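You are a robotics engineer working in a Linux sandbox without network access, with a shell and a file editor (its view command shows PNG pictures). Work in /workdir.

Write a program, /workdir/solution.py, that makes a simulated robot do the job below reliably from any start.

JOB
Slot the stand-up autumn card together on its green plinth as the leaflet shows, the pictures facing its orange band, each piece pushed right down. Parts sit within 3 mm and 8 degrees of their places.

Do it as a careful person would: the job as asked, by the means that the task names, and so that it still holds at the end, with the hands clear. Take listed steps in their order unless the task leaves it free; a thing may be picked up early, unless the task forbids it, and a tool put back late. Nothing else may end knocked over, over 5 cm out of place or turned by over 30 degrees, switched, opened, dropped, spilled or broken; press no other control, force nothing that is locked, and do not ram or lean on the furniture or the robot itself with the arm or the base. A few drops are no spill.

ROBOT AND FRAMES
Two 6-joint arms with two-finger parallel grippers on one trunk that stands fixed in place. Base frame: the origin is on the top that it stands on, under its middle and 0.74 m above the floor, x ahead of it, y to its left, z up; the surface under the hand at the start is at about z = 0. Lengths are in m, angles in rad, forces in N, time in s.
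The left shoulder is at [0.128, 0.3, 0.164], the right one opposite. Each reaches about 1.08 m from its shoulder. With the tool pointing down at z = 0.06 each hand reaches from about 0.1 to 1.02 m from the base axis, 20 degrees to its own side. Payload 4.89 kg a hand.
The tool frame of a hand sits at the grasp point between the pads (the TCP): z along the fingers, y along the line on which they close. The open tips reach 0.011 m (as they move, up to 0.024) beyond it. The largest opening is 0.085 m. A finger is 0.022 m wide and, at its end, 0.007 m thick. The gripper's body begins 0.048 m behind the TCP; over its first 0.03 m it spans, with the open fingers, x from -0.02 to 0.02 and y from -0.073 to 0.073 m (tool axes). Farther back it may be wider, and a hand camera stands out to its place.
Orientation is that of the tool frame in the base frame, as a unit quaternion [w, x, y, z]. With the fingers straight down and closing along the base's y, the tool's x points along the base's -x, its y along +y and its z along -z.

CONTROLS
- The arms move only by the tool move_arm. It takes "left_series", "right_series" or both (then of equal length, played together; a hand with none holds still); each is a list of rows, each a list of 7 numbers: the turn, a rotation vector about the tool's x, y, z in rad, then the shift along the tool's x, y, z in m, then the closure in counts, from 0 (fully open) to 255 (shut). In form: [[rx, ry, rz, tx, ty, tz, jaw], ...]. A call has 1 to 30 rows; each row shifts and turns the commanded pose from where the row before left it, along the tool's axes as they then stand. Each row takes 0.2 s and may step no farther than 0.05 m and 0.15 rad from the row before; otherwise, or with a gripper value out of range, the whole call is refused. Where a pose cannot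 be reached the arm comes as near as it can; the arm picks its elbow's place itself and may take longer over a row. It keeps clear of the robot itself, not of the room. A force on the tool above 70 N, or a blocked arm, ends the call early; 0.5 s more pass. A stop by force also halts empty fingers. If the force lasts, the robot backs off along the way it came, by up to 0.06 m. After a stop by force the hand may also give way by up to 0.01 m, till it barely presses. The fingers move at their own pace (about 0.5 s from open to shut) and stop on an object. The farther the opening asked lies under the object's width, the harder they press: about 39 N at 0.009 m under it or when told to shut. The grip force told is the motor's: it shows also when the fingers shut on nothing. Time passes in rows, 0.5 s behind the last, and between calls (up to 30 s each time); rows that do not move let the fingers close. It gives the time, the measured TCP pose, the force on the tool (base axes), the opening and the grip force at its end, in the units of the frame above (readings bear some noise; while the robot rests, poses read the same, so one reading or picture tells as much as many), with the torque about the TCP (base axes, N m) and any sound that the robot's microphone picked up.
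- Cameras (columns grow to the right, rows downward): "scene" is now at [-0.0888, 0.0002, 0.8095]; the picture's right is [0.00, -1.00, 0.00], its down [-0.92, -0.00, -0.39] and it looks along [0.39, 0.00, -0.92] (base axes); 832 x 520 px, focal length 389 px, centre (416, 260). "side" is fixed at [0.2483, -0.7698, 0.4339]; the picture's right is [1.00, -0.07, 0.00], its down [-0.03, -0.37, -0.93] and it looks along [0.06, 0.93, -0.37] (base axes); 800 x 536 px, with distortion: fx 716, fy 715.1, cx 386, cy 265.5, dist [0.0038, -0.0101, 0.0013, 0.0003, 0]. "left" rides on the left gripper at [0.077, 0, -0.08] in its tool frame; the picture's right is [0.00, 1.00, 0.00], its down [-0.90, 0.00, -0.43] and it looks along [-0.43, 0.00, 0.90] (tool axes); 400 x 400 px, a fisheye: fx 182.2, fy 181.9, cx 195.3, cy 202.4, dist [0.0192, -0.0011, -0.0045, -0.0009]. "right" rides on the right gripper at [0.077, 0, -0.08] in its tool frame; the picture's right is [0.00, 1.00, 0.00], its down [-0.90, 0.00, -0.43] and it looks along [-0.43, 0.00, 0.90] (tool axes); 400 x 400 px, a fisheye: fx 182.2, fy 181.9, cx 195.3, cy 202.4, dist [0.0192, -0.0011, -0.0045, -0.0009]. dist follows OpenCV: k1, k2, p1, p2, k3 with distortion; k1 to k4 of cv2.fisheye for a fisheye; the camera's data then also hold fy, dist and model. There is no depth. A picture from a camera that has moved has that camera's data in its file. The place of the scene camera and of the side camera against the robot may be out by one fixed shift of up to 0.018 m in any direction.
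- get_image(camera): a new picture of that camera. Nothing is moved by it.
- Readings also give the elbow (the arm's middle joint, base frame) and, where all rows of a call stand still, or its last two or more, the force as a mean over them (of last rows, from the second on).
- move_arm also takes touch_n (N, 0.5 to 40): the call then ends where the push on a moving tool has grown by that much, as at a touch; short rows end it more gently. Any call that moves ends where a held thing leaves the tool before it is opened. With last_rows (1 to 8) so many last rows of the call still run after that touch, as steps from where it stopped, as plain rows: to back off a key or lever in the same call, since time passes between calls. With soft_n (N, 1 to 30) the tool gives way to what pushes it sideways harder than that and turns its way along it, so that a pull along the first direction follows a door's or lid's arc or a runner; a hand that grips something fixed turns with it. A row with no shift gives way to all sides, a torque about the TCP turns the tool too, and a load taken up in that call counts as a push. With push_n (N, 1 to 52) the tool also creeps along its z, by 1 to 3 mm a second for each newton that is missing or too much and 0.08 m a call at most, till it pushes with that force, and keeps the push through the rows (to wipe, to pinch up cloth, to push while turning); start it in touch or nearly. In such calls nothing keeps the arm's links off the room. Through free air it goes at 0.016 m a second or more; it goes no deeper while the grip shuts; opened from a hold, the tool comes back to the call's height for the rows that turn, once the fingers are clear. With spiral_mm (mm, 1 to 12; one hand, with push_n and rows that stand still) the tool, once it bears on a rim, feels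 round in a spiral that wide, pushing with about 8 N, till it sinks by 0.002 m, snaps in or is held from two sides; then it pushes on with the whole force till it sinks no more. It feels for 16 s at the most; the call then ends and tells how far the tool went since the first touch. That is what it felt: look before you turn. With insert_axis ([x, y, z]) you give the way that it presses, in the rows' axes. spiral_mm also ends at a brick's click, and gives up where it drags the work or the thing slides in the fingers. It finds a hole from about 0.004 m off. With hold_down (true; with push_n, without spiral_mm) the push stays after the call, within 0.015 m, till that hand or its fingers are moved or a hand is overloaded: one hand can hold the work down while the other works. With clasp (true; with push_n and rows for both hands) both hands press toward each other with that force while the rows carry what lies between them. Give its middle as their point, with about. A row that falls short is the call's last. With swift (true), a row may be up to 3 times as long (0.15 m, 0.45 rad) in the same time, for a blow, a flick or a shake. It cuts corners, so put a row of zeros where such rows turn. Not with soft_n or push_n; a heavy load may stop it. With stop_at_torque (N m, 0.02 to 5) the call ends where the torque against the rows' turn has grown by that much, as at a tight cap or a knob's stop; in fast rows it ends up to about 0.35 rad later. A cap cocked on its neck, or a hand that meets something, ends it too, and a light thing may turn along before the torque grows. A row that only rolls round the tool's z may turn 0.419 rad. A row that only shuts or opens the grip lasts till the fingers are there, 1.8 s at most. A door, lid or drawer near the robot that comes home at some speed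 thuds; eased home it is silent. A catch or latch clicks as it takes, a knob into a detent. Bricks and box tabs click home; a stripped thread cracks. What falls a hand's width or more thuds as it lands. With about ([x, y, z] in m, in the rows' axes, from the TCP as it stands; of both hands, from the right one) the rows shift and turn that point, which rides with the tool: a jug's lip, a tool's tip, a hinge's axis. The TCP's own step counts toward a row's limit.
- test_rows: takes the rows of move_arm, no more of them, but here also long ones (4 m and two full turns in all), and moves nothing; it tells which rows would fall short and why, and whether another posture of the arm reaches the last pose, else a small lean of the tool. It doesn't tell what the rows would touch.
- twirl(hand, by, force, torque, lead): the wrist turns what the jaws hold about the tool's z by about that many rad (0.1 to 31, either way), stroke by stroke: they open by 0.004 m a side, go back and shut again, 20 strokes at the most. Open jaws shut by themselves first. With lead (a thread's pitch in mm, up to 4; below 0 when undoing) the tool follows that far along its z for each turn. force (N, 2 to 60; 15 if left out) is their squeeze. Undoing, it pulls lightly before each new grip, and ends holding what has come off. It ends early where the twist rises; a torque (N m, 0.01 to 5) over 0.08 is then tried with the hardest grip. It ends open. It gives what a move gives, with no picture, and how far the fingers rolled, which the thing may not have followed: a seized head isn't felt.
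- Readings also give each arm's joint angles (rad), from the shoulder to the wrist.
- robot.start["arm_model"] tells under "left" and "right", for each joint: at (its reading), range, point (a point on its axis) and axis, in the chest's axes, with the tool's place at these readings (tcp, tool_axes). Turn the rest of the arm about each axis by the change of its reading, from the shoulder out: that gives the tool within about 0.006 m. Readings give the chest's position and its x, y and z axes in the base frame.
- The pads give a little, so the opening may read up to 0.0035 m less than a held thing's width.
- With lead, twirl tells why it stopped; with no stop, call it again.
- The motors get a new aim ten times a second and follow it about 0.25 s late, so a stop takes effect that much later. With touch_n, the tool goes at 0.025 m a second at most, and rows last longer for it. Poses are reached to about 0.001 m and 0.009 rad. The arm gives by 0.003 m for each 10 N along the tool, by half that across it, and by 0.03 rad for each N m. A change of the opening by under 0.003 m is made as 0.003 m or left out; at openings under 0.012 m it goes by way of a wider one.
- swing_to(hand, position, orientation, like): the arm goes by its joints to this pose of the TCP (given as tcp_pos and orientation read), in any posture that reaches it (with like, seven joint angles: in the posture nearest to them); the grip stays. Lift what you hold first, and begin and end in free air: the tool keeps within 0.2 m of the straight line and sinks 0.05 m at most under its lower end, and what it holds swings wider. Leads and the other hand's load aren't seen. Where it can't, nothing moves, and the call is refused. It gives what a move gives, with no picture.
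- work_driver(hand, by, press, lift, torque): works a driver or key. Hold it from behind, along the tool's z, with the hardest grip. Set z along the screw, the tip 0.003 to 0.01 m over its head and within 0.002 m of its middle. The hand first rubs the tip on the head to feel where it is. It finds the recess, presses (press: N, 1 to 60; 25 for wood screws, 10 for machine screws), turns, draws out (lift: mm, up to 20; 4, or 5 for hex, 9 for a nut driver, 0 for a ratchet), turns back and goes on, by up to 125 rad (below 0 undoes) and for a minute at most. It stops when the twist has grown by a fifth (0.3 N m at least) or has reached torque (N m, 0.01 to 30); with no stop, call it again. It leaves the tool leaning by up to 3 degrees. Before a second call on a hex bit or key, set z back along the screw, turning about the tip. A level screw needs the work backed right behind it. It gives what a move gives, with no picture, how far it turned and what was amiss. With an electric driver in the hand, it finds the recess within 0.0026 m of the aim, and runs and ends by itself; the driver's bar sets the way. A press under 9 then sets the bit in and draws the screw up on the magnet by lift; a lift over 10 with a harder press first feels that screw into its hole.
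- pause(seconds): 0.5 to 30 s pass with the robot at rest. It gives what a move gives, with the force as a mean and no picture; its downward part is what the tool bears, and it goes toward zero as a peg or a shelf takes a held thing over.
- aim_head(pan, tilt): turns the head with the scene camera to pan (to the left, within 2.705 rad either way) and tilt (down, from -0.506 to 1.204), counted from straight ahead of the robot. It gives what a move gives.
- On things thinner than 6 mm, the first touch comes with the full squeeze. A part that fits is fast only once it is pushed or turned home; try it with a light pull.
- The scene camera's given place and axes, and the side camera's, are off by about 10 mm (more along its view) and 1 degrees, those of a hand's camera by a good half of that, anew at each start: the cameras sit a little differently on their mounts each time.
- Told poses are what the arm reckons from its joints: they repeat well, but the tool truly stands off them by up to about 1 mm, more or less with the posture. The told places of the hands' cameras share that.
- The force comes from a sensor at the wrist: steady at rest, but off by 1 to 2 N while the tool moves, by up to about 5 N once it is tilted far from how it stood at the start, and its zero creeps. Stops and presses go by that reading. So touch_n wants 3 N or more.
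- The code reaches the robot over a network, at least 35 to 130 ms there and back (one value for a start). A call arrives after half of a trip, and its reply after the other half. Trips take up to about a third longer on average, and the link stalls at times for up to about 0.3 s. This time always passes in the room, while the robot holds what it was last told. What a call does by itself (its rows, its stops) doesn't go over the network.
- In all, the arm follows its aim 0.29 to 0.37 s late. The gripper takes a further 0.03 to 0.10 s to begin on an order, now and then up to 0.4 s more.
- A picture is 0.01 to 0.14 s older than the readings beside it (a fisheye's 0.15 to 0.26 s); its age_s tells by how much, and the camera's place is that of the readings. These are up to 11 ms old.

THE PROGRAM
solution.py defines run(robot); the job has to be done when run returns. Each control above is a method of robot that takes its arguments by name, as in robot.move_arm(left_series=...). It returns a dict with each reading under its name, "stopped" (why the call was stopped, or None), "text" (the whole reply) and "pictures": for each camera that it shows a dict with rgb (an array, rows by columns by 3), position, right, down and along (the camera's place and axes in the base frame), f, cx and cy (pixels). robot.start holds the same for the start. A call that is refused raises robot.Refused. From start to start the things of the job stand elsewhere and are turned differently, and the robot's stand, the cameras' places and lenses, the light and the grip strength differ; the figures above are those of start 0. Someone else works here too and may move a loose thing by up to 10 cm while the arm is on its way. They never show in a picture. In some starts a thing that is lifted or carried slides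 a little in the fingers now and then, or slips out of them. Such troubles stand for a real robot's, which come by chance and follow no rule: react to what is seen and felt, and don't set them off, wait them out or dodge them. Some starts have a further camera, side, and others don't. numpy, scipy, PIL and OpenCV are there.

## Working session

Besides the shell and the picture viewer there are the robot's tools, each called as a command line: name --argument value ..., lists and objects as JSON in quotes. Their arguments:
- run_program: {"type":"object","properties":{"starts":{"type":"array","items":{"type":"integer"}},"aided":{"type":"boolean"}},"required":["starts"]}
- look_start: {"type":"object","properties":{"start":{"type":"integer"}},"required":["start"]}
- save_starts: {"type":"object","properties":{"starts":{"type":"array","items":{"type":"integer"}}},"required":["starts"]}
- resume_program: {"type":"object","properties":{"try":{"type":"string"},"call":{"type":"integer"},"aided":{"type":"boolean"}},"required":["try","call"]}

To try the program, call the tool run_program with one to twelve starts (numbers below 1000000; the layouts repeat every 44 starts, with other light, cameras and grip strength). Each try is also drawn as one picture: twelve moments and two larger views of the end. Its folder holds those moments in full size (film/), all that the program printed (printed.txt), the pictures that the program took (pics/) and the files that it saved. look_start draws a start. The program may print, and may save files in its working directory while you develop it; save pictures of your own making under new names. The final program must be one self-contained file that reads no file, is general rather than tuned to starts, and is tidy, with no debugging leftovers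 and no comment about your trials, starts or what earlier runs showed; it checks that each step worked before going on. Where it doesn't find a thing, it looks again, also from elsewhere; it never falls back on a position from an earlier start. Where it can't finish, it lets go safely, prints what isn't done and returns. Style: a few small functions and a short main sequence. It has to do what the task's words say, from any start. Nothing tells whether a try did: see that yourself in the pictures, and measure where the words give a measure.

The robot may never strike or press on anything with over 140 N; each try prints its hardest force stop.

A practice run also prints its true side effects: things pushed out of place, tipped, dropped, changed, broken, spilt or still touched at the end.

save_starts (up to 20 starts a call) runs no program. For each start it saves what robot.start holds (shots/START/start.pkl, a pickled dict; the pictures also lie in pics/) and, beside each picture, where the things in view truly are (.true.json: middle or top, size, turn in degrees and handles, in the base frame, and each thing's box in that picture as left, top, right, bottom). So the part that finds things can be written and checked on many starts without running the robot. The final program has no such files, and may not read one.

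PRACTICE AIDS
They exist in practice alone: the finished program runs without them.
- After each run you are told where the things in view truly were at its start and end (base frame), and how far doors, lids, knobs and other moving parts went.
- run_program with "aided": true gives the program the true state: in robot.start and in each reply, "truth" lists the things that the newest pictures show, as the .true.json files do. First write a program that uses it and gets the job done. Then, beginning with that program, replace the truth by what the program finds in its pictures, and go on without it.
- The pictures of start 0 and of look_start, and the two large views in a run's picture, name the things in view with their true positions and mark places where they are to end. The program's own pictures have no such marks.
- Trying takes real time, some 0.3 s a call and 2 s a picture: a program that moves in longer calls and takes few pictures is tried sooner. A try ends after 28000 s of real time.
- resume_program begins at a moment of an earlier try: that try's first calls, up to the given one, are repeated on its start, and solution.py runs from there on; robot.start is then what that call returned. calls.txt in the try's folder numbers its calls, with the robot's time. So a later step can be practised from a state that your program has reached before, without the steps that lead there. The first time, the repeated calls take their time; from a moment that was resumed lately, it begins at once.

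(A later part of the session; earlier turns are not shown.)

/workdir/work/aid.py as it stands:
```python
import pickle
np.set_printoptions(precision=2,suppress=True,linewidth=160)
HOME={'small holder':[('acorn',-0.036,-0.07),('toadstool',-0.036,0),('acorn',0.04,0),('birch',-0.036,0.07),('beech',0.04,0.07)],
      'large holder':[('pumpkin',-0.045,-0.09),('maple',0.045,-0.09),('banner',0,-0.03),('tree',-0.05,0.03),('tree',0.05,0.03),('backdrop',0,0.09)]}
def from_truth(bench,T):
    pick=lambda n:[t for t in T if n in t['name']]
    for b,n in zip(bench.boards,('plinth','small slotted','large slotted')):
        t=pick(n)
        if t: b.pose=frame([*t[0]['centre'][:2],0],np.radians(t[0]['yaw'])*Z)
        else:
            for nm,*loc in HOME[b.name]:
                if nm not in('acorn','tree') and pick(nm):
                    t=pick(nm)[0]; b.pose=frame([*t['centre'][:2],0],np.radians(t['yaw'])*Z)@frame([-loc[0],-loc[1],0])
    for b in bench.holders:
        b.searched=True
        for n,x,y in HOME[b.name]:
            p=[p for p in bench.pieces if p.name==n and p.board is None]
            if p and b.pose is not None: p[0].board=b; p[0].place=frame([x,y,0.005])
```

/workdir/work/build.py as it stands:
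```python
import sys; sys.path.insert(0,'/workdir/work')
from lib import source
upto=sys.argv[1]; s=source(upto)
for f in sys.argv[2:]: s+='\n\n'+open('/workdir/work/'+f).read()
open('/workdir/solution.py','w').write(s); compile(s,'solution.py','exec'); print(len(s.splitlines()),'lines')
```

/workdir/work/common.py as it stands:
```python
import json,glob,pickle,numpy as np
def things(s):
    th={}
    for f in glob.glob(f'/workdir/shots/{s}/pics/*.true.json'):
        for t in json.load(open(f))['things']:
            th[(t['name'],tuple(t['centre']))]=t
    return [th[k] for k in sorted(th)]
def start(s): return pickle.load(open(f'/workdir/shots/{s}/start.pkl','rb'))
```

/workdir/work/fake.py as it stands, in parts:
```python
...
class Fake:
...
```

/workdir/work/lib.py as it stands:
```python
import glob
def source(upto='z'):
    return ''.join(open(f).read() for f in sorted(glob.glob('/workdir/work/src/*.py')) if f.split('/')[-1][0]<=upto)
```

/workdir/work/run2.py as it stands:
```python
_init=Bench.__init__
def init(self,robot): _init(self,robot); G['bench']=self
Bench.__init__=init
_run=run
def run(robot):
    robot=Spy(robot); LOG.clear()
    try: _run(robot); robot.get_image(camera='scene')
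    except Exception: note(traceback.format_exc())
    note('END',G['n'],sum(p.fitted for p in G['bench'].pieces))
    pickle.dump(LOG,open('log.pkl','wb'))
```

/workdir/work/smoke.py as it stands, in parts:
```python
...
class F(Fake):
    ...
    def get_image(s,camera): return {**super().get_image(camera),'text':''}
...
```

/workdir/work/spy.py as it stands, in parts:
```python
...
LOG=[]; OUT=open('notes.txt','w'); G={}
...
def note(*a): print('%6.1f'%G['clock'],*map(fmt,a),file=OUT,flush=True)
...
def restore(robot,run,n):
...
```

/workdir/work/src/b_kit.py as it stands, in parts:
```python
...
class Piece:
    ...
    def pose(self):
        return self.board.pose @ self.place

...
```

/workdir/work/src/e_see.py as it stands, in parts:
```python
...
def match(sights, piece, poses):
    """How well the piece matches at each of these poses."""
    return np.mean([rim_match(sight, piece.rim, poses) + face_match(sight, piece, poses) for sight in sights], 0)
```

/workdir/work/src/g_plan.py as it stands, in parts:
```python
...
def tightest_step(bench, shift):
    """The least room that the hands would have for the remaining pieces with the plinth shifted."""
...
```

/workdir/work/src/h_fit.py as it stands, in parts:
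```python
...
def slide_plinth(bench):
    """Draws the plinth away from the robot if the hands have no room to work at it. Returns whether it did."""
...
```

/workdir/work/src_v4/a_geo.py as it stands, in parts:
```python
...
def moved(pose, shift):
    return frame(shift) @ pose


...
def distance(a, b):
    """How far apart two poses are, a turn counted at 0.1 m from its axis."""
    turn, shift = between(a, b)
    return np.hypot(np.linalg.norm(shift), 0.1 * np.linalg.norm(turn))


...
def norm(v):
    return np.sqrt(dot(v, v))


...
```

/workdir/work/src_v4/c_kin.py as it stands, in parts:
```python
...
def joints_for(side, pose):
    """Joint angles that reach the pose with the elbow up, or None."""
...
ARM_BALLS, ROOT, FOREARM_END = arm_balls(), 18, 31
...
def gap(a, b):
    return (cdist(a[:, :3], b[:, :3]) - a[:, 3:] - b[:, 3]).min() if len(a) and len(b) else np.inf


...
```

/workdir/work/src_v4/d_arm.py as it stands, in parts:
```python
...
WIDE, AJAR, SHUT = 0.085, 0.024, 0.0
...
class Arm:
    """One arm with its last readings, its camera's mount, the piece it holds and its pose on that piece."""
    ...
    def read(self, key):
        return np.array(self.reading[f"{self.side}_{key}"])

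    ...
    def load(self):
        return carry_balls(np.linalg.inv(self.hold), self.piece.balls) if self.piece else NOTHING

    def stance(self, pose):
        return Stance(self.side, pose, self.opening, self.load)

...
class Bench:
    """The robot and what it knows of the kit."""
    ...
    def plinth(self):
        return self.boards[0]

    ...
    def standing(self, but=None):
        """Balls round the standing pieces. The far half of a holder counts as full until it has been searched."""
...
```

```bash
cd /workdir/runs; grep -v "  see\|  lower\|  check\|HELD\|  shows\|  calib\|OFF\|  lean" 034_start132/notes.txt | cut -c1-150 | awk '$1>400' | head -60
```

```text
 426.3   back pumpkin large holder -5.22 -8.83 55
 473.6 FOUND pumpkin 20.63 15.80 [166.6 286.8  13.7] [ 26.1 116.1]
 473.6   place table [188.7 295.2  24.6]
 473.6 PLAN pumpkin left -151.47 -0.60
 473.6 PINCH pumpkin -19.80 right
 473.6 DRAG pumpkin right [-56.6 -56.6   0. ]
 584.8 FOUND pumpkin 21.30 15.80 [166.2 286.5  13.2] [ 25.4 115.4]
 584.8   place table [188.4 294.8  24.4]
 584.8 PLAN pumpkin left -148.69 -0.60
 584.8 PINCH pumpkin -20.39 right
 584.8 DRAG pumpkin right [-56.6 -56.6   0. ]
 691.4 FOUND pumpkin 21.09 15.80 [166.7 282.6  12.6] [ 24.7 114.3]
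 691.4   place table [190.2 287.3  24.2]
 691.4 PLAN pumpkin left -155.58 -0.60
 691.4 PINCH pumpkin -16.47 right
 691.4 DRAG pumpkin right [-38.9 -38.9   0. ]
 801.7 FOUND pumpkin 20.11 15.80 [164.  279.9  11.9] [ 22.6 112.3]
 801.7   place table [187.9 284.4  21.9]
 801.7 PLAN pumpkin left -146.28 -0.60
 801.7 PINCH pumpkin -17.37 right
 801.7 DRAG pumpkin right [-38.9 -38.9   0. ]
 901.4 TROUBLE 477 there is no clear way for the right arm
1011.4 FOUND pumpkin 21.54 15.80 [162.4 277.1  11.3] [ 21.3 110.9]
1011.4   place table [186.7 280.3  20.9]
1011.4 PLAN pumpkin left -143.99 -0.60
1011.4 PINCH pumpkin -14.85 right
1011.4 DRAG pumpkin right [-30.6 -73.9   0. ]
1119.0 FOUND pumpkin 21.23 15.80 [160.  275.6  10.8] [ 21.  110.5]
1119.0   place table [184.3 279.7  20.1]
1119.0 PLAN pumpkin left -137.88 0.30
1119.0 PINCH pumpkin -12.81 right
1119.0 DRAG pumpkin right [-30.6 -73.9   0. ]
1227.7 FOUND pumpkin 20.56 15.80 [155.5 270.6   9.5] [ 18.8 108.8]
1227.7   place table [178.4 280.3  18.3]
1227.7 PLAN pumpkin left -125.64 -0.60
1227.7 PINCH pumpkin -8.03 right
1227.7 DRAG pumpkin right [-30.6 -73.9   0. ]
1333.2 FOUND pumpkin 22.50 15.80 [149.5 269.    2.1] [ 1.9 91.5]
1333.2   place table [173.1 280.6   1.5]
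1333.2 PLAN pumpkin left -78.10 0.00
1333.2 PINCH pumpkin -8.60 right
1333.2 DRAG pumpkin right [-30.6 -73.9   0. ]
1440.9 FOUND pumpkin 17.10 15.80 [121.8 204.8   2.3] [ 0.7 89.4]
1521.5 FOUND pumpkin 5.83 15.80 [239.2 160.4  12. ] [178.9  89.7]
1591.3 FOUND pumpkin 3.27 15.80 [153.6 447.    4.7] [18.  85.6]
1679.0 FOUND pumpkin 4.71 15.80 [102.8  78.9  14. ] [49.4 71.3]
1748.5 FOUND pumpkin 5.11 15.80 [239.4 161.4  13. ] [ 5.3 87.5]
1748.5   place table [145.4 216.4   1.5]
1748.5 PLAN pumpkin left -78.10 0.00
1748.5 PINCH pumpkin 3.16 right
1790.7   pinch depth [-0.6 -0.9  2. ]
1798.0   pinch 45.50 45.60 43. -0.53 [-0.1 -0.3  3.7]
1801.0   wedged 8.89
1823.8   passed 2.90 [ 2.5 -1.3  1.9] [-1.6  0.5  1.5] [-0.3  0.2  0.5]
1898.9   again pumpkin 20.08 3.23
1898.9 PLAN pumpkin right 5.00 0.15
1927.2 PLAN toadstool right 5.00 0.00
1944.8 STOP 980 stopped in row 3 (right hand): the held thing left the tool; the commanded pose is now the measured one
1944.8 TROUBLE 980 the right arm did not arrive: stopped in row 3 (right hand): the held thing left the tool; the commanded pose is now the measured o
2022.1   back toadstool small holder 29.59 4.58 59
```

View /workdir/runs/034_start133/film.png

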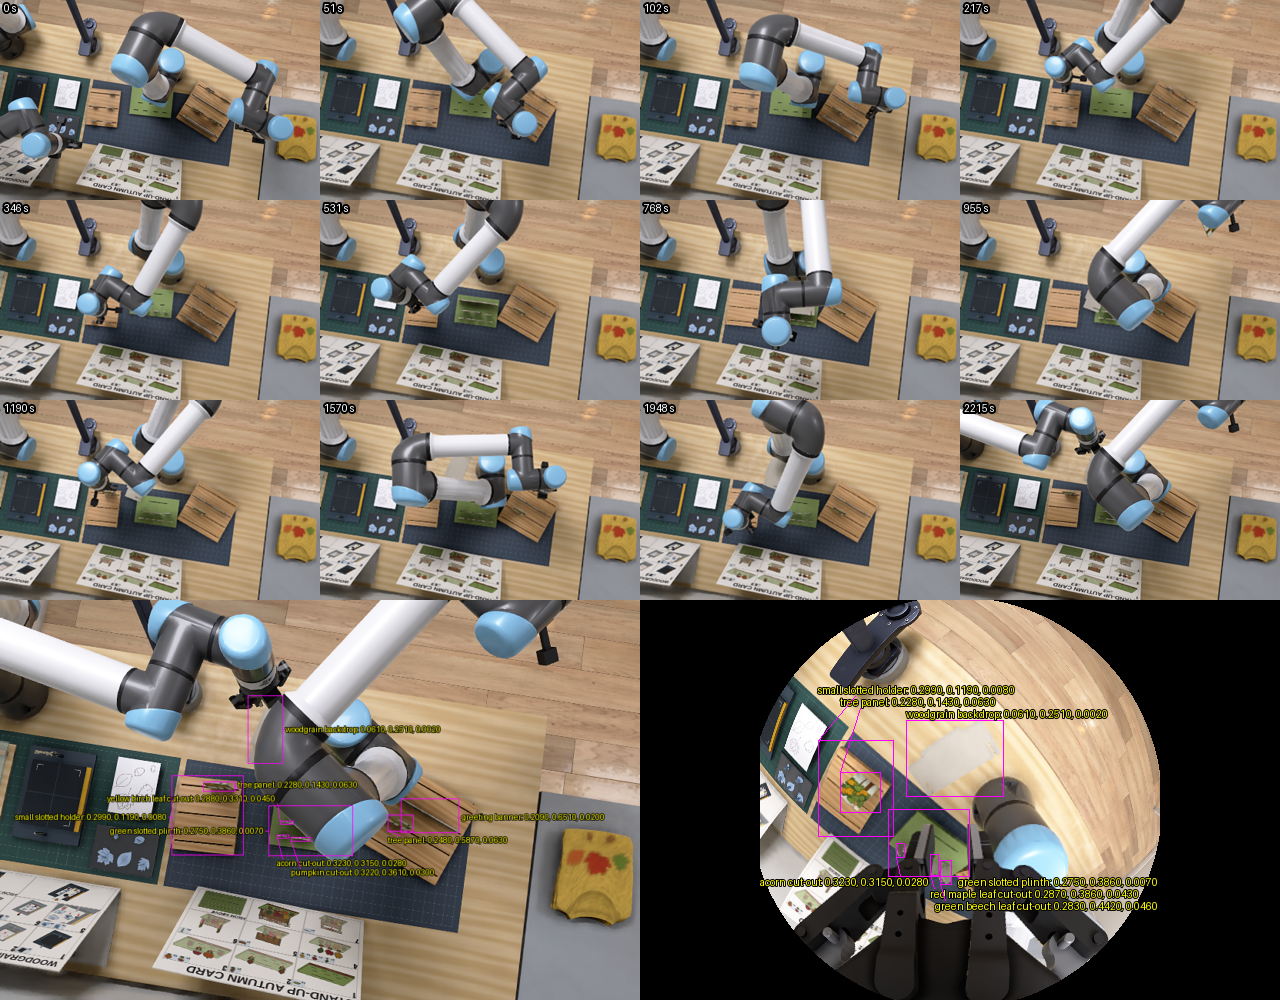

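```bash
cd /workdir/runs; awk '$1>120 && $1<250' 034_start133/notes.txt | cut -c1-130 | head -30; awk '$1>430 && $1<735' 034_start133/notes.txt | cut -c1-130 | grep -v "  see\|shows" | head -70; awk '$2>143 && $2<170' 034_start133/calls.txt | cut -c1-200
```

```text
 145.0   calibrated right small holder [86.9 95.5 90.8 92.2 89.8]
 145.0 SLIDE 5.00 [120.   0.   0.]
 209.1 PLAN acorn left 5.00 0.00
 219.0   see 136 small holder 0.69 [ 2.8  0.7 -0.3]
 219.0   shows acorn 13.02
 233.4 HELD acorn d=[ 1.5  0.1 -0.2] yaw+0 tilt0 z[0.043, 0.091]
 233.4   see 145 plinth 0.94 [ 0.3 -0.2  0.1]
 237.9   lower acorn 8.40
 243.7   lower acorn -0.00
 246.0 PLAN acorn left 4.52 -0.15
 433.2   lower beech 0.30
 435.9 PLAN backdrop left 4.25 0.60
 459.2 HELD backdrop d=[-0.7 -0.5  0.1] yaw-0 tilt0 z[0.044, 0.14]
 463.8   lower backdrop 0.00
 466.1 PLAN tree left -1.93 0.15
 473.8 MOVED plinth (0.234, 0.353, 93.0) -> (0.273, 0.386, 91.0)
 473.8 MOVED large holder (0.236, 0.634, -113.0) -> (0.237, 0.64, -111.0)
 473.8 OFF acorn d=[ 29.9 -38.3   0. ] yaw-2 tilt0 z[0.004, 0.052]
 473.8 OFF pumpkin d=[ 28.9 -39.7  -0.3] yaw-2 tilt0 z[0.004, 0.057]
 473.8 OFF toadstool d=[ 28.9 -41.5   0. ] yaw-2 tilt0 z[0.004, 0.056]
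 473.8 OFF birch d=[ 29.9 -39.1  -0. ] yaw-2 tilt0 z[0.004, 0.086]
 473.8 OFF maple d=[ 30.9 -41.2   0.3] yaw-2 tilt0 z[0.004, 0.081]
 473.8 OFF beech d=[ 30.7 -45.2  -0. ] yaw-2 tilt4 z[0.004, 0.088]
 473.8 OFF backdrop d=[ 31.4 -47.1  -0.5] yaw-2 tilt9 z[0.004, 0.099]
 473.8 OFF tree d=[-6.2  0.4  0. ] yaw+2 tilt4 z[0.005, 0.121]
 473.8 OFF tree d=[-5.9 -0.4  0. ] yaw+1 tilt0 z[0.005, 0.121]
 473.8 OFF banner d=[-5.4 -1.3  0. ] yaw+1 tilt0 z[0.005, 0.035]
 486.0 MOVED plinth (0.273, 0.386, 91.0) -> (0.275, 0.386, 91.0)
 486.0 OFF pumpkin d=[ 28.8 -41.7  -0.3] yaw-2 tilt0 z[0.004, 0.057]
 486.0 OFF toadstool d=[ 28.8 -43.5   0. ] yaw-2 tilt0 z[0.004, 0.056]
 486.0 OFF birch d=[ 29.8 -41.1  -0. ] yaw-2 tilt0 z[0.004, 0.086]
 486.0 OFF maple d=[ 30.8 -43.2   0.3] yaw-2 tilt0 z[0.004, 0.081]
 486.0 OFF beech d=[ 30.6 -47.2  -0. ] yaw-2 tilt4 z[0.004, 0.088]
 486.0 OFF backdrop d=[ 31.5 -46.2   0.5] yaw-2 tilt4 z[0.004, 0.099]
 486.0 HELD tree d=[ 0.3  0.1 -0.5] yaw-0 tilt0 z[0.129, 0.245]
 491.1   lower tree 79.70
 498.5 OFF acorn d=[ 28.9 -38.8   0. ] yaw+1 tilt0 z[0.004, 0.052]
 498.5 OFF pumpkin d=[ 27.9 -40.9  -0.3] yaw+1 tilt0 z[0.004, 0.057]
 498.5 OFF toadstool d=[ 27.9 -39.9   0. ] yaw+1 tilt0 z[0.004, 0.056]
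 498.5 OFF birch d=[ 26.8 -41.9  -0. ] yaw+1 tilt0 z[0.004, 0.086]
 498.5 OFF maple d=[ 27.8 -40.9   0.3] yaw+1 tilt0 z[0.004, 0.081]
 498.5 OFF beech d=[ 27.8 -41.8  -0. ] yaw+1 tilt4 z[0.004, 0.088]
 498.5 OFF backdrop d=[ 25.8 -43.9   0.5] yaw+1 tilt4 z[0.004, 0.099]
 498.5 HELD tree d=[ 0.2 -0.5 -0.1] yaw-0 tilt0 z[0.045, 0.161]
 503.9   lower tree 0.10
 523.3   again tree 77.46 59.02
 523.3 PLAN tree left 4.39 0.30
 546.2 HELD tree d=[-1.3 -0.4 -0.4] yaw+0 tilt0 z[0.129, 0.245]
 549.4 OFF acorn d=[  1.7 -41.1   0. ] yaw+1 tilt0 z[0.004, 0.052]
 549.4 OFF acorn d=[  1.7 -38.4   0. ] yaw+1 tilt0 z[0.004, 0.052]
 549.4 OFF pumpkin d=[  0.7 -40.2  -0.3] yaw+1 tilt0 z[0.004, 0.057]
 549.4 OFF toadstool d=[  0.7 -39.3   0. ] yaw+1 tilt0 z[0.004, 0.056]
 549.4 OFF birch d=[ -0.3 -41.1  -0. ] yaw+1 tilt0 z[0.004, 0.086]
 549.4 OFF maple d=[  0.7 -40.2   0.3] yaw+1 tilt0 z[0.004, 0.081]
 549.4 OFF beech d=[  0.7 -41.3  -0. ] yaw+1 tilt4 z[0.004, 0.088]
 549.4 OFF backdrop d=[ -1.2 -43.2   0.5] yaw+1 tilt4 z[0.004, 0.099]
 549.4 HELD tree d=[-0.6  0.2 -0.5] yaw+0 tilt0 z[0.128, 0.244]
 552.6 OFF acorn d=[-24.4 -41.3   0. ] yaw+1 tilt0 z[0.004, 0.052]
 552.6 OFF acorn d=[-24.4 -37.9   0. ] yaw+1 tilt0 z[0.004, 0.052]
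 552.6 OFF pumpkin d=[-25.4 -40.2  -0.3] yaw+1 tilt0 z[0.004, 0.057]
 552.6 OFF toadstool d=[-25.4 -39.    0. ] yaw+1 tilt0 z[0.004, 0.056]
 552.6 OFF birch d=[-26.5 -41.3  -0. ] yaw+1 tilt0 z[0.004, 0.086]
 552.6 OFF maple d=[-25.5 -40.1   0.3] yaw+1 tilt0 z[0.004, 0.081]
 552.6 OFF beech d=[-25.5 -40.9  -0. ] yaw+1 tilt4 z[0.004, 0.088]
 552.6 OFF backdrop d=[-27.6 -43.1   0.5] yaw+1 tilt4 z[0.004, 0.099]
 552.6 HELD tree d=[-1.  -0.2  0.1] yaw+0 tilt0 z[0.129, 0.245]
 557.0   lower tree 95.00
 563.0 OFF pumpkin d=[-41.3 -40.5  -0.3] yaw+1 tilt0 z[0.004, 0.057]
 563.0 OFF toadstool d=[-41.3 -39.3   0. ] yaw+1 tilt0 z[0.004, 0.056]
 563.0 OFF birch d=[-41.4 -44.6  -0. ] yaw+1 tilt5 z[0.004, 0.086]
 563.0 OFF maple d=[-41.4 -42.4   0.3] yaw+1 tilt4 z[0.004, 0.082]
 563.0 OFF beech d=[-41.4 -41.2  -0. ] yaw+1 tilt4 z[0.004, 0.088]
 563.0 OFF backdrop d=[-52.5 -73.5   2.5] yaw+3 tilt35 z[0.014, 0.093]
 563.0 HELD tree d=[-3.6 -0.2  0.4] yaw+0 tilt4 z[0.043, 0.163]
 568.4   lower tree 1.60
 573.8   lower tree 1.60
 578.6   lower tree 11.60
 582.5 HELD tree d=[-3.5  0.   1.6] yaw+0 tilt4 z[0.045, 0.165]
 587.8   lower tree -0.30
 598.7 OFF tree d=[-6.8 -4.5  0. ] yaw-0 tilt4 z[0.005, 0.121]
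100 143.1 s move_arm
101 143.9 s move_arm
102 145.0 s pause
103 145.0 s get_image
104 157.1 s move_arm
105 158.8 s move_arm
106 159.7 s move_arm
107 162.3 s move_arm
108 163.2 s move_arm
109 168.6 s move_arm
```

```bash
cd /workdir/runs; awk '$1>430 && $1<735' 034_start133/notes.txt | grep "see.*plinth" | cut -c1-100; sed -n 104,116p 034_start133/calls.txt; ls 034_start133/pics | sed -n 1,3p; cat > /tmp/q.py <<'E'
import pickle,numpy as np
np.set_printoptions(precision=3,suppress=True)
for run in('034_start133','026_start1'):
  L=pickle.load(open(f'/workdir/runs/{run}/log.pkl','rb')); last=None
  for l in L:
    t=[t for t in l['truth'] or [] if 'plinth' in t['name']]; p=l['boards'][0][0]
    if t and p is not None and (last is None or np.abs(np.r_[t[0]['centre'][:2],p[:2,3]]-last).max()>0.004):
        last=np.r_[t[0]['centre'][:2],p[:2,3]]; print(run,l['n'],l['reading']['clock'],last,t[0]['yaw'])
E
python /tmp/q.py; grep -h "move_arm\|stopped" 034_start133/printed.txt | head -3
```

```text
 459.2   see 284 plinth 0.95 [0.1 0.3 0.1]
 486.0   see 301 plinth 0.65 [ 5.7 -0.9 -3.1]
 546.2   see 346 plinth 0.73 [27.  -0.6  0.1]
 549.4   see 350 plinth 0.71 [26.5 -0.3 -0.3]
 552.6   see 354 plinth 0.70 [16.   0.3 -0.1]
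 651.1   see 428 plinth 0.78 [-43.8  -1.    0.1]
 654.4   see 432 plinth 0.63 [-45.3   0.1   0.3]
 657.7   see 436 plinth 0.59 [-41.7   0.1  -0. ]
 732.6   see 497 plinth 0.22 [ 0.  0. -0.]
104 157.1 s move_arm
105 158.8 s move_arm
106 159.7 s move_arm
107 162.3 s move_arm
108 163.2 s move_arm
109 168.6 s move_arm
110 170.1 s move_arm
111 171.3 s move_arm
112 172.4 s pause
113 173.4 s move_arm
114 175.3 s move_arm
115 176.4 s pause
116 177.4 s move_arm
000_left.json
000_left.png
000_right.json
034_start133 25 44.7 [0.235 0.352 0.231 0.343] 93.0
034_start133 29 53.2 [0.235 0.352 0.225 0.347] 93.0
034_start133 53 82.0 [0.235 0.352 0.235 0.352] 93.0
034_start133 122 186.9 [0.235 0.352 0.355 0.352] 93.0
034_start133 132 209.1 [0.235 0.352 0.235 0.351] 93.0
034_start133 292 473.8 [0.273 0.386 0.234 0.353] 91.0
034_start133 310 498.5 [0.275 0.386 0.234 0.359] 91.0
034_start133 350 549.4 [0.275 0.386 0.235 0.386] 91.0
034_start133 354 552.6 [0.275 0.386 0.235 0.413] 91.0
034_start133 362 563.0 [0.275 0.386 0.235 0.429] 91.0
034_start133 432 654.4 [0.275 0.386 0.236 0.385] 91.0
034_start133 436 657.7 [0.275 0.386 0.235 0.339] 91.0
034_start133 445 670.0 [0.275 0.386 0.235 0.298] 91.0
034_start133 522 781.9 [0.275 0.386 0.274 0.386] 91.0
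026_start1 23 44.4 [0.235 0.352 0.232 0.349] 93.0
026_start1 115 181.3 [0.305 0.329 0.355 0.351] 90.0
026_start1 125 205.5 [0.305 0.329 0.306 0.328] 90.0
026_start1 353 612.6 [0.344 0.329 0.346 0.329] 91.0
```

```bash
cd /workdir/work; cat > x12.py <<'E'
_play=Arm.play
def play(self,poses,**how):
    r=_play(self,poses,**how); note('play',self.side,len(poses),how,'goal',poses[-1][:3,3]*1e3,'at',self.pose[:3,3]*1e3,'F',self.read('contact_force'),'q',self.read('joint angles')*57.3,r, self.reading['text'][:0])
    if distance(self.pose,poses[-1])>0.005 and not r: note(self.reading['text'][:600])
    return r
Arm.play=play
def run(robot):
    robot,b,arm=restore(robot,'034_start133',103); LOG.clear()
    try:
        for a in b.arms.values(): note(a.side,a.calibrated,a.opening)
        slide_plinth(b); note([t['centre'] for t in robot.get_image(camera='scene')['truth'] if 'plinth' in t['name']])
    except Exception: note(traceback.format_exc())
E
python build.py z spy.py x12.py
```

```text
1877 lines
```

resume_program --try "034_start133" --call 103 --aided true

```text
start 133: the program ran to its end; ended at 172 s after 10 calls; force stops 0; side effects: none; picture: runs/035_start133/film.png
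truly, at the start (base frame, m): green slotted plinth middle [0.235, 0.352, 0.007], turned 93.0 degrees; yellow birch leaf cut-out middle [0.368, 0.159, 0.046], turned -87.0 degrees; red maple leaf cut-out middle [0.135, 0.629, 0.044], turned -113.0 degrees; green beech leaf cut-out middle [0.372, 0.083, 0.047], turned -87.0 degrees; acorn cut-out middle [0.228, 0.151, 0.029], turned -87.0 degrees; acorn cut-out middle [0.302, 0.079, 0.029], turned -87.0 degrees; pumpkin cut-out middle [0.17, 0.712, 0.031], turned -113.0 degrees; toadstool cut-out middle [0.298, 0.155, 0.031], turned -87.0 degrees; woodgrain backdrop middle [0.318, 0.599, 0.053], turned -113.0 degrees; tree panel middle [0.286, 0.673, 0.063], turned -113.0 degrees; tree panel middle [0.247, 0.581, 0.063], turned -113.0 degrees; greeting banner middle [0.207, 0.647, 0.02], turned -113.0 degrees; blue birch mask middle [0.446, -0.018, 0.016], turned -65.0 degrees; blue large acorn mask middle [0.388, -0.038, 0.016], turned -105.0 degrees; blue beech mask middle [0.44, -0.066, 0.016], turned -80.0 degrees; black mask tile middle [0.42, -0.07, 0.004], turned -90.0 degrees
truly, at the end (base frame, m): green slotted plinth middle [0.235, 0.352, 0.007], turned 93.0 degrees; yellow birch leaf cut-out middle [0.368, 0.159, 0.046], turned -87.0 degrees; red maple leaf cut-out middle [0.135, 0.629, 0.044], turned -113.0 degrees; green beech leaf cut-out middle [0.372, 0.083, 0.047], turned -87.0 degrees; acorn cut-out middle [0.228, 0.151, 0.029], turned -87.0 degrees; acorn cut-out middle [0.302, 0.079, 0.029], turned -87.0 degrees; pumpkin cut-out middle [0.17, 0.712, 0.031], turned -113.0 degrees; toadstool cut-out middle [0.298, 0.155, 0.031], turned -87.0 degrees; woodgrain backdrop middle [0.318, 0.599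, 0.053], turned -113.0 degrees; tree panel middle [0.286, 0.673, 0.063], turned -113.0 degrees; tree panel middle [0.247, 0.581, 0.063], turned -113.0 degrees; greeting banner middle [0.207, 0.647, 0.02], turned -113.0 degrees; small slotted holder middle [0.3, 0.119, 0.008], turned -87.0 degrees; leaflet middle [0.583, 0.332, 0.133], turned -93.0 degrees; large slotted holder middle [0.235, 0.635, 0.008], turned -113.0 degrees; woodgrain stamp bar middle [0.31, -0.43, 0.036], turned -90.0 degrees
```

```bash
cd /workdir/runs; cat 035_start133/notes.txt | cut -c1-420
```

```text
 146.2 left True 0.09
 146.2 right True 0.09
 146.2 SLIDE 5.00 [120.   0.   0.]
 159.6 play right 35 {} goal [ 383.4 -354.4  380. ] at [ 385.  -353.9  379.6] F [0.2 0.6 0.3] q [ -12.4  -25.3    0.   104.5   79.2   89.9 -113.9] None 
 160.4 play right 1 {} goal [ 383.4 -354.4  380. ] at [ 382.9 -354.2  379.6] F [0.2 0.3 0.1] q [ -12.5  -25.6    0.   104.7   79.1   90.  -113.8] None 
 163.1 play left 10 {} goal [289.6 351.5  88. ] at [290.2 350.7  87.2] F [ 0.4 -0.2  0.3] q [-17.6 -36.1   0.  153.2 117.   89.6 -17.7] None 
 164.0 play left 1 {} goal [289.6 351.5  88. ] at [290.1 351.4  88.2] F [ 0.2 -0.5  0.4] q [-17.3 -36.1   0.  153.  116.9  90.1 -17.3] None 
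 169.4 play left 24 {'touch_n': 4} goal [289.6 351.5  18. ] at [290.  351.5  38.3] F [ 0.2 -0.7  0.5] q [-17.3 -26.8   0.  158.9 132.2  90.1 -17.3] None 
 169.4 clock: 169.4
left_tcp_pos: [0.29, 0.3515, 0.0383]
left_orientation: [0.0, 0.0, 1.0, 0.001]
left_contact_force: [0.2, -0.7, 0.5]
left_wrist_torque: [0.1, 0.01, 0.0]
left_grip_width: 0.0
left_gripper_force: 33.7
left_joint angles: [-0.302, -0.468, 0.0, 2.773, 2.307, 1.573, -0.302]
left_elbow: [-0.121, 0.356, 0.5432]
right_tcp_pos: [0.3829, -0.3542, 0.3796]
right_orientation: [0.0, 0.773, -0.634, 0.0]
right_contact_force: [0.0, 0.1, 0.3]
right_wrist_torque: [-0.01, 0.0, 0.0]
right_grip_width: 0.0852
right_gripper_force: 0.1
right_joint angles: [-0.216, -0.447, 0.0, 1.827, 1.381, 1.571, -1.986]
ri
 170.9 play left 4 {} goal [290.  351.5  98.3] at [289.5 351.3  98.8] F [ 0.2 -0.1  0. ] q [-17.3 -37.7   0.  151.7 114.2  90.1 -17.3] None 
 172.1 play left 2 {} goal [289.5 351.3  98.8] at [289.6 351.3  98.7] F [ 0.2 -0.2 -0.1] q [-17.3 -37.6   0.  151.7 114.2  90.1 -17.3] None 
 172.1 [[0.235, 0.352, 0.007]]
```

```bash
cd /workdir/runs; cat > /tmp/q.py <<'E'
import glob,re,numpy as np
rows=[]
for f in sorted(glob.glob('02[5-8]_*/notes.txt')+glob.glob('03[24]_*/notes.txt')):
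    for l in open(f):
        m=re.match(r'\s*([\d.]+)\s+see (\d+) (.*) ([\d.]+) \[(.*)\]',l)
        if m:
            d=np.array(m[5].split(),float); rows.append((f[:12],float(m[1]),m[3],float(m[4]),np.linalg.norm(d*[1,1,1.745]),d))
for name in('plinth','small holder','large holder'):
    R=[r for r in rows if r[2]==name and '133' not in r[0]]; s=np.array([r[3] for r in R]); d=np.array([r[4] for r in R])
    print(name,len(R),'share pct',np.percentile(s,[0,1,5,25,50]).round(2),'moved pct',np.percentile(d,[50,90,99,100]).round(1))
    print('  ',[(r[0][:3]+r[0][9:],int(r[1]),r[3],round(float(r[4]),1)) for r in R if r[4]>5 or r[3]<0.56][:40])
E
python /tmp/q.py; grep -h "MOVED" 02[5-8]_*/notes.txt 034_*/notes.txt | python -c "
import sys,re
for l in sys.stdin:
    v=list(map(float,re.findall(r'-?[\d.]+',l.split('(',1)[1])))
    if abs(v[0]-v[3])+abs(v[1]-v[4])>0.012: print(l.strip())"
```

```text
plinth 781 share pct [0.56 0.65 0.78 0.94 0.98] moved pct [0.6 1.4 2.7 3.3]
   []
small holder 369 share pct [0.55 0.63 0.69 0.8  0.85] moved pct [ 0.6  2.3 11.  13.8]
   [('0259/n', 131, 0.91, 6.5), ('02626/', 125, 0.88, 10.9), ('02628/', 127, 0.9, 5.4), ('02629/', 130, 0.86, 6.7), ('02631/', 128, 0.77, 6.9), ('02634/', 133, 0.93, 7.3), ('02635/', 127, 0.89, 8.7), ('02636/', 128, 0.86, 10.4), ('02826/', 130, 0.85, 11.2), ('02829/', 135, 0.9, 7.0), ('02836/', 132, 0.84, 10.6), ('02838/', 135, 0.87, 13.8), ('02840/', 139, 0.94, 7.2), ('02842/', 133, 0.84, 7.4), ('02843/', 132, 0.85, 9.2), ('034132', 131, 0.87, 9.9), ('034135', 132, 0.68, 5.1), ('034136', 120, 0.84, 5.1), ('034138', 123, 0.84, 10.0), ('034138', 167, 0.55, 1.0), ('034141', 125, 0.82, 5.4), ('034142', 143, 0.74, 11.0), ('034143', 139, 0.86, 11.7)]
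large holder 380 share pct [0.45 0.5  0.53 0.62 0.8 ] moved pct [ 0.6  1.8 12.  14. ]
   [('0261/n', 100, 0.64, 7.8), ('0261/n', 100, 0.55, 0.4), ('02618/', 128, 0.65, 7.6), ('02618/', 128, 0.51, 0.5), ('02626/', 146, 0.53, 2.2), ('02626/', 146, 0.54, 0.4), ('02626/', 146, 0.5, 0.5), ('02628/', 149, 0.63, 7.6), ('02629/', 153, 0.6, 13.2), ('02631/', 151, 0.6, 7.1), ('02633/', 146, 0.61, 6.2), ('02634/', 155, 0.53, 9.5), ('0268/n', 126, 0.55, 0.0), ('0268/n', 126, 0.48, 0.7), ('0268/n', 126, 0.54, 0.5), ('02818/', 132, 0.64, 7.2), ('02818/', 132, 0.53, 0.4), ('02818/', 132, 0.52, 0.2), ('02826/', 151, 0.54, 1.9), ('02826/', 151, 0.52, 0.4), ('02826/', 151, 0.52, 0.5), ('02829/', 158, 0.59, 12.4), ('02836/', 154, 0.53, 0.2), ('02838/', 160, 0.64, 5.5), ('02839/', 149, 0.6, 6.2), ('02839/', 149, 0.54, 0.3), ('02839/', 149, 0.55, 0.4), ('02840/', 162, 0.6, 9.5), ('02840/', 162, 0.53, 0.5), ('02840/', 162, 0.51, 0.5), ('02841/', 155, 0.62, 13.9), ('02841/', 155, 0.5, 0.6), ('02842/', 156, 0.64, 9.0), ('02843/', 151, 0.53, 0.2), ('034132', 154, 0.5, 0.5), ('034134', 153, 0.51, 0.5), ('034135', 155, 0.61, 8.3), ('034136', 143, 0.57, 7.0), ('034137', 141, 0.55, 2.6), ('034137', 141, 0.52, 0.7)]
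181.3 MOVED plinth (0.235, 0.352, 93.0) -> (0.305, 0.329, 90.0)
612.6 MOVED plinth (0.305, 0.329, 90.0) -> (0.344, 0.329, 91.0)
214.4 MOVED plinth (0.334, 0.469, 159.0) -> (0.368, 0.469, 160.0)
190.0 MOVED plinth (0.187, -0.051, -62.0) -> (0.225, -0.05, -62.0)
220.8 MOVED plinth (0.334, 0.469, 159.0) -> (0.366, 0.469, 160.0)
198.2 MOVED plinth (0.187, -0.051, -62.0) -> (0.225, -0.05, -62.0)
473.8 MOVED plinth (0.234, 0.353, 93.0) -> (0.273, 0.386, 91.0)
```

```bash
cd /workdir/runs; grep -B4 -A3 "TROUBLE" 034_start139/notes.txt | cut -c1-120; grep -v "  see\|  lower\|  check\|HELD\|  shows\|  calib\|OFF\|  lean\|STOP" 034_start138/notes.txt | cut -c1-120 | awk '$1>380' | head -40
```

```text
 652.3   see 393 plinth 0.95 [ 0.8 -1.5  0.4]
 652.3   see 393 plinth 0.96 [-0.2  0.3  0.1]
 652.3   see 393 plinth 0.99 [-0.3  0.7 -0.1]
 652.3   see 393 plinth 0.62 [ 0. -0.  0.]
 652.3 TROUBLE 393 the plinth is not where it was
 665.8 OFF tree d=[-0.3 -0.  -0. ] yaw-1 tilt0 z[0.014, 0.13]
 673.1 OFF tree d=[-1.3 -0.1 -0. ] yaw-0 tilt0 z[0.014, 0.13]
 687.6 OFF tree d=[-0.2  0.6  0. ] yaw-1 tilt0 z[0.014, 0.13]
 420.7 PLAN maple left 5.00 0.00
 459.5 PLAN beech right 5.00 0.00
 491.7 PLAN backdrop left 5.00 0.00
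 531.4 PLAN tree left 5.00 -0.00
 545.2 TROUBLE 355 the left arm did not arrive: stopped in row 6 (left hand): the held thing left the tool; the commande
 663.5 FOUND tree 154.74 31.96 [308.7 271.4  36.1] [17.6 73.5]
 663.5   place table [358.4 251.   19.1]
 663.5 PLAN tree right -32.66 0.00
 663.5 PINCH tree 4.88 left
 686.5   pinch depth [-0.1 -0.3  1.2]
 694.0   pinch 61.00 60.50 26.5 -2.05 [0.1 0.2 1.3]
 696.8   wedged 21.34
 718.7   passed 3.10 [ 0.9 -4.9  1.1] [ 1.3  2.8 -0.8] [-0.2 -0.4 -0.1]
 779.8   again tree 63.55 44.80
 779.8 PLAN tree right 5.00 0.00
 823.8 PLAN tree left 5.00 0.00
 843.4 TROUBLE 528 the left arm did not arrive: stopped in row 6 (left hand): the held thing left the tool; the commande
 956.7 FOUND tree 40.79 31.96 [308.3 349.3  34.9] [16.1 74.4]
 956.7   place table [359.7 365.1  17.8]
 956.7 PLAN tree left -16.14 -0.45
 956.7 PINCH tree 4.76 left
 978.0   pinch depth [ 0.1  0.4 -1. ]
 984.4   pinch 61.00 51.10 2.2 -5.56 [ 1.3 -3.1  5.3]
 984.4 TROUBLE 611 the tree is not in the left hand
1096.9 FOUND tree 157.95 31.96 [330.5 320.9  30.6] [12.5 78. ]
1096.9   place table [383.6 333.7  17.6]
1096.9 PLAN tree left -26.88 -0.45
1096.9 PINCH tree 4.75 left
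1119.9   pinch depth [-0.3  0.4  3. ]
1127.5   pinch 61.00 61.20 27.7 -1.16 [ 0.  -1.3  3.1]
1130.4   wedged 20.45
1146.9   passed 2.90 [ 2.2 -0.5  1.7] [ 0.9  2.  -1. ] [ 0.1 -0.8 -0.3]
1208.0   again tree 66.96 51.61
1208.0 PLAN tree right 5.00 0.00
1253.4 PLAN banner left 5.00 0.00
1354.2 END 840 11
```

```bash
cd /workdir/work; cat > x13.py <<'E'
_cw=clear_way
def clear_way(bench,arm,goal,room_left):
    legs=_cw(bench,arm,goal,room_left); things=bench.standing()
    st=[arm.stance(p) for leg in legs for p in leg]
    g=min(gap(s.balls[:ROOT],things) for s in st); h=min(gap(s.balls[ROOT:FOREARM_END],things) for s in st)
    if min(g,h)<0.004: note('TIGHTWAY',arm.side,g*1e3,h*1e3,sum(p.fitted for p in bench.pieces))
    return legs
_sp=slide_plinth
def slide_plinth(bench):
    note('TIGHTEST',tightest_step(bench,0*X)*1e3); return _sp(bench)
E
(EXTRA=x13.py timeout 560 python smoke.py $(seq 0 21) > /tmp/sa.out 2>&1 &) ; EXTRA=x13.py timeout 560 python smoke.py $(seq 22 43) > /tmp/sb.out 2>&1; sleep 5; for d in $(ls -dt /tmp/sm[0-9]*/ | head -2); do grep -h "START\|TIGHT\|SLIDE\|TROUBLE" $d/notes.txt | awk '{$1="";printf "%s%s", ($2=="START"?"\n":";"), $0}' | grep -v "^ START [0-9]*; TIGHTEST 5.00$" | cut -c1-330; done; grep -c "stands" /tmp/sa.out /tmp/sb.out
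```

```text
 START 0; TIGHTEST -3.68
 START 1; TIGHTEST -20.13; SLIDE 5.00 [120. 0. 0.]
 START 4; TIGHTEST 0.54
 START 10; TIGHTEST 1.47
 START 12; TIGHTEST 4.49
 START 16; TIGHTEST 1.47
 START 18; TIGHTEST 4.49
 START 21; TIGHTEST 4.89

 START 26; TIGHTEST -15.33; SLIDE 5.00 [40. 0. 0.]
 START 29; TIGHTEST 4.49
 START 30; TIGHTEST -1.38
 START 33; TIGHTEST 4.49
/tmp/sa.out:22
/tmp/sb.out:22
```

```bash
cd /workdir/work; cat > t40.py <<'E'
import sys,pickle; sys.path.insert(0,'/workdir/work')
from fake import *
from lib import source
G_={}; exec(source('z'),G_); globals().update({k:v for k,v in G_.items() if k[0]!='_'}); G_['note']=lambda *a:print(*a)
np.set_printoptions(precision=1,suppress=True,linewidth=170)
L=pickle.load(open('/workdir/runs/034_start133/log.pkl','rb')); e=[l for l in L if l['n']<=292][-1]; e0=[l for l in L if l['n']<292][-1]
b=Bench(Fake(1))
for bd,(p,s) in zip(b.boards,e['boards']): bd.pose,bd.searched=p,s
for p,(k,pl) in zip(b.pieces,e['pieces']):
    p.board,p.place=(None if k is None else (b.boards+[b.table])[k]),pl
    if k==0: p.place=p.goal
for a in b.arms.values(): a.reading=e0['reading']; a.calibrated=True; a.opening=AJAR
arm=b.arms['left']; r=dict(e0['reading']); hold=e0['hold']
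start=moved(b.plinth.pose@b.pieces[7].goal@hold,0.037*Z); r['left_tcp_pos']=start[:3,3]; r['left_orientation']=Rotation.from_matrix(start[:3,:3]).as_quat()[[3,0,1,2]]
arm.reading=e['reading']; goal=arm.pose; print('goal',goal[:3,3]*1e3,np.degrees(joints_for('left',goal))); arm.reading=r
legs=clear_way(b,arm,goal,lambda s:0.005); T=b.standing()
for leg in legs:
    for p in leg[::2]:
        s=arm.stance(p); print(p[:3,3]*1e3,np.degrees(s.q),'root %.1f mid %.1f hand %.1f'%tuple(1e3*gap(x,T) for x in(s.balls[:ROOT],s.balls[ROOT:FOREARM_END],s.balls[FOREARM_END:])))
    print()
E
python t40.py
```

```text
goal [284.6 671.2 262.7] [-71.2 -19.4 116.4  88.4  90.6  -4.2]
[191.4 337.6 134.6] [ 26.4 -33.5 146.3  94.2 119.4 -55.5] root 56.7 mid 224.9 hand 16.0

[202.9 341.4 139.9] [ 21.6 -32.8 144.8  93.9 117.9 -52.9] root 56.7 mid 232.3 hand 16.4
[226.9 353.  150.9] [ 11.8 -31.4 141.8  93.3 115.1 -47.8] root 56.7 mid 248.2 hand 32.3
[250.9 370.6 162.3] [  2.  -29.9 138.8  92.7 112.2 -42.7] root 56.7 mid 265.0 hand 55.0
[273.4 394.5 174.2] [ -7.7 -28.5 135.8  92.2 109.3 -37.5] root 56.7 mid 281.7 hand 66.1
[293.1 424.7 186.5] [-17.5 -27.1 132.9  91.6 106.4 -32.4] root 45.2 mid 287.9 hand 83.6
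[308.3 460.9 199.3] [-27.2 -25.7 129.9  91.  103.6 -27.3] root 26.7 mid 293.9 hand 108.2
[317.5 502.4 212.5] [-37.  -24.3 126.9  90.4 100.7 -22.1] root 13.0 mid 304.0 hand 107.1
[319.4 548.2 226.3] [-46.8 -22.9 123.9  89.8  97.8 -17. ] root 4.8 mid 318.4 hand 102.3
[312.7 596.7 240.5] [-56.5 -21.5 120.9  89.2  94.9 -11.9] root 2.2 mid 337.2 hand 104.0
[296.5 646.5 255.2] [-66.3 -20.1 117.9  88.6  92.   -6.7] root 3.2 mid 359.7 hand 109.8

[284.6 671.2 262.7] [-71.2 -19.4 116.4  88.4  90.6  -4.2] root 3.8 mid 372.4 hand 117.5
```

```bash
cd /workdir/work; cat > /tmp/q.py <<'E'
import pickle,sys,numpy as np; sys.path.insert(0,'/workdir/work')
from common import start
L=pickle.load(open('/workdir/runs/034_start133/log.pkl','rb')); e=[l for l in L if l['n']==292][0]
print({k:v for k,v in e['reading'].items() if 'chest' in k or 'left' in k})
print([(t['name'],t['centre'],t['tilt'],t['foot_top_z']) for t in e['truth'] if 'back' in t['name'] or 'plinth' in t['name']])
print({tuple(start(n)['chest position']) for n in range(48)})
print([ (j['point'],j['axis']) for j in start(1)['arm_model']['left']['joints'][:3]] if 'joints' in start(1)['arm_model']['left'] else str(start(1)['arm_model']['left'])[:600])
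E
python /tmp/q.py; ls ../runs/034_start133/film
```

```text
{'left_tcp_pos': [0.2846, 0.6712, 0.2627], 'left_orientation': [-0.063, -0.55, 0.832, -0.042], 'left_contact_force': [0.2, -0.5, 0.8], 'left_mean force': [0.06, -0.31, 0.89], 'left_wrist_torque': [0.09, 0.01, -0.01], 'left_grip_width': 0.024, 'left_gripper_force': 0.1, 'left_joint angles': [-1.243, -0.337, 0.0, 2.032, 1.541, 1.581, -0.073], 'left_elbow': [0.0209, 0.285, 0.565], 'chest position': [0.0, 0.0, 0.164], 'chest axes': [[1.0, 0.0, 0.0], [0.0, 1.0, 0.0], [0.0, 0.0, 1.0]]}
[('green slotted plinth', [0.273, 0.386, 0.007], 0, [0.0, 0.014]), ('woodgrain backdrop', [0.236, 0.385, 0.051], 9, [0.004, 0.099])]
{(-0.0001, 0.0, 0.164), (0.0001, 0.0001, 0.1641), (0.0001, -0.0001, 0.1639), (-0.0001, 0.0001, 0.1639), (-0.0, -0.0001, 0.1641), (0.0, 0.0002, 0.1642), (-0.0, 0.0, 0.164), (0.0001, -0.0, 0.1642), (0.0001, -0.0002, 0.164), (0.0001, 0.0001, 0.164), (0.0001, -0.0001, 0.1638), (-0.0, -0.0001, 0.164), (0.0002, -0.0, 0.164), (-0.0001, -0.0001, 0.164), (0.0001, -0.0, 0.1641), (0.0, -0.0, 0.1639), (0.0001, -0.0002, 0.1639), (-0.0001, 0.0002, 0.164), (-0.0002, -0.0001, 0.1639), (0.0, 0.0001, 0.1641), (-0.0, -0.0001, 0.1639), (-0.0, -0.0002, 0.1641), (-0.0, 0.0002, 0.164), (0.0001, -0.0, 0.164), (-0.0, 0.0001, 0.164), (-0.0002, 0.0, 0.1641), (-0.0, 0.0, 0.1642), (-0.0001, -0.0, 0.1641), (-0.0001, 0.0002, 0.1638), (0.0001, 0.0001, 0.1642), (0.0, 0.0001, 0.1639), (0.0, -0.0, 0.1641)}
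{'at': [-1.26938, 0.13771, 0.0, 1.60675, 1.74481, 1.56992, -1.2692], 'range': [[-2.96706, 2.96706], [-1.65806, 1.95477], [0.0, 0.0], [0.03491, 2.86234], [-1.15192, 4.76475], [-2.96706, 2.96706], [-3.05433, 3.05433]], 'point': [[0.06, 0.42, 0.0], [0.1918, 0.379, 0.0], [0.1918, 0.379, 0.0], [0.084, 0.4736, 0.421], [0.1986, 0.8423, 0.3533], [0.3199, 0.8046, 0.3533], [0.3497, 0.9001, 0.2533]], 'axis': [[0.0, 0.0, -1.0], [-0.9549, 0.2968, 0.0], [0.0, 0.0, 0.0], [-0.9549, 0.2968, 0.0], [0.9549, -0.2968, 0.0], [0.2968, 0.9549, 0.0003], [-0.0009, 0.0, 1.0]], 'slides': [False, False, False, False, Fals
00_0s.png
01_51s.png
02_102s.png
03_217s.png
04_346s.png
05_531s.png
06_768s.png
07_955s.png
08_1190s.png
09_1570s.png
10_1948s.png
11_2215s.png
```

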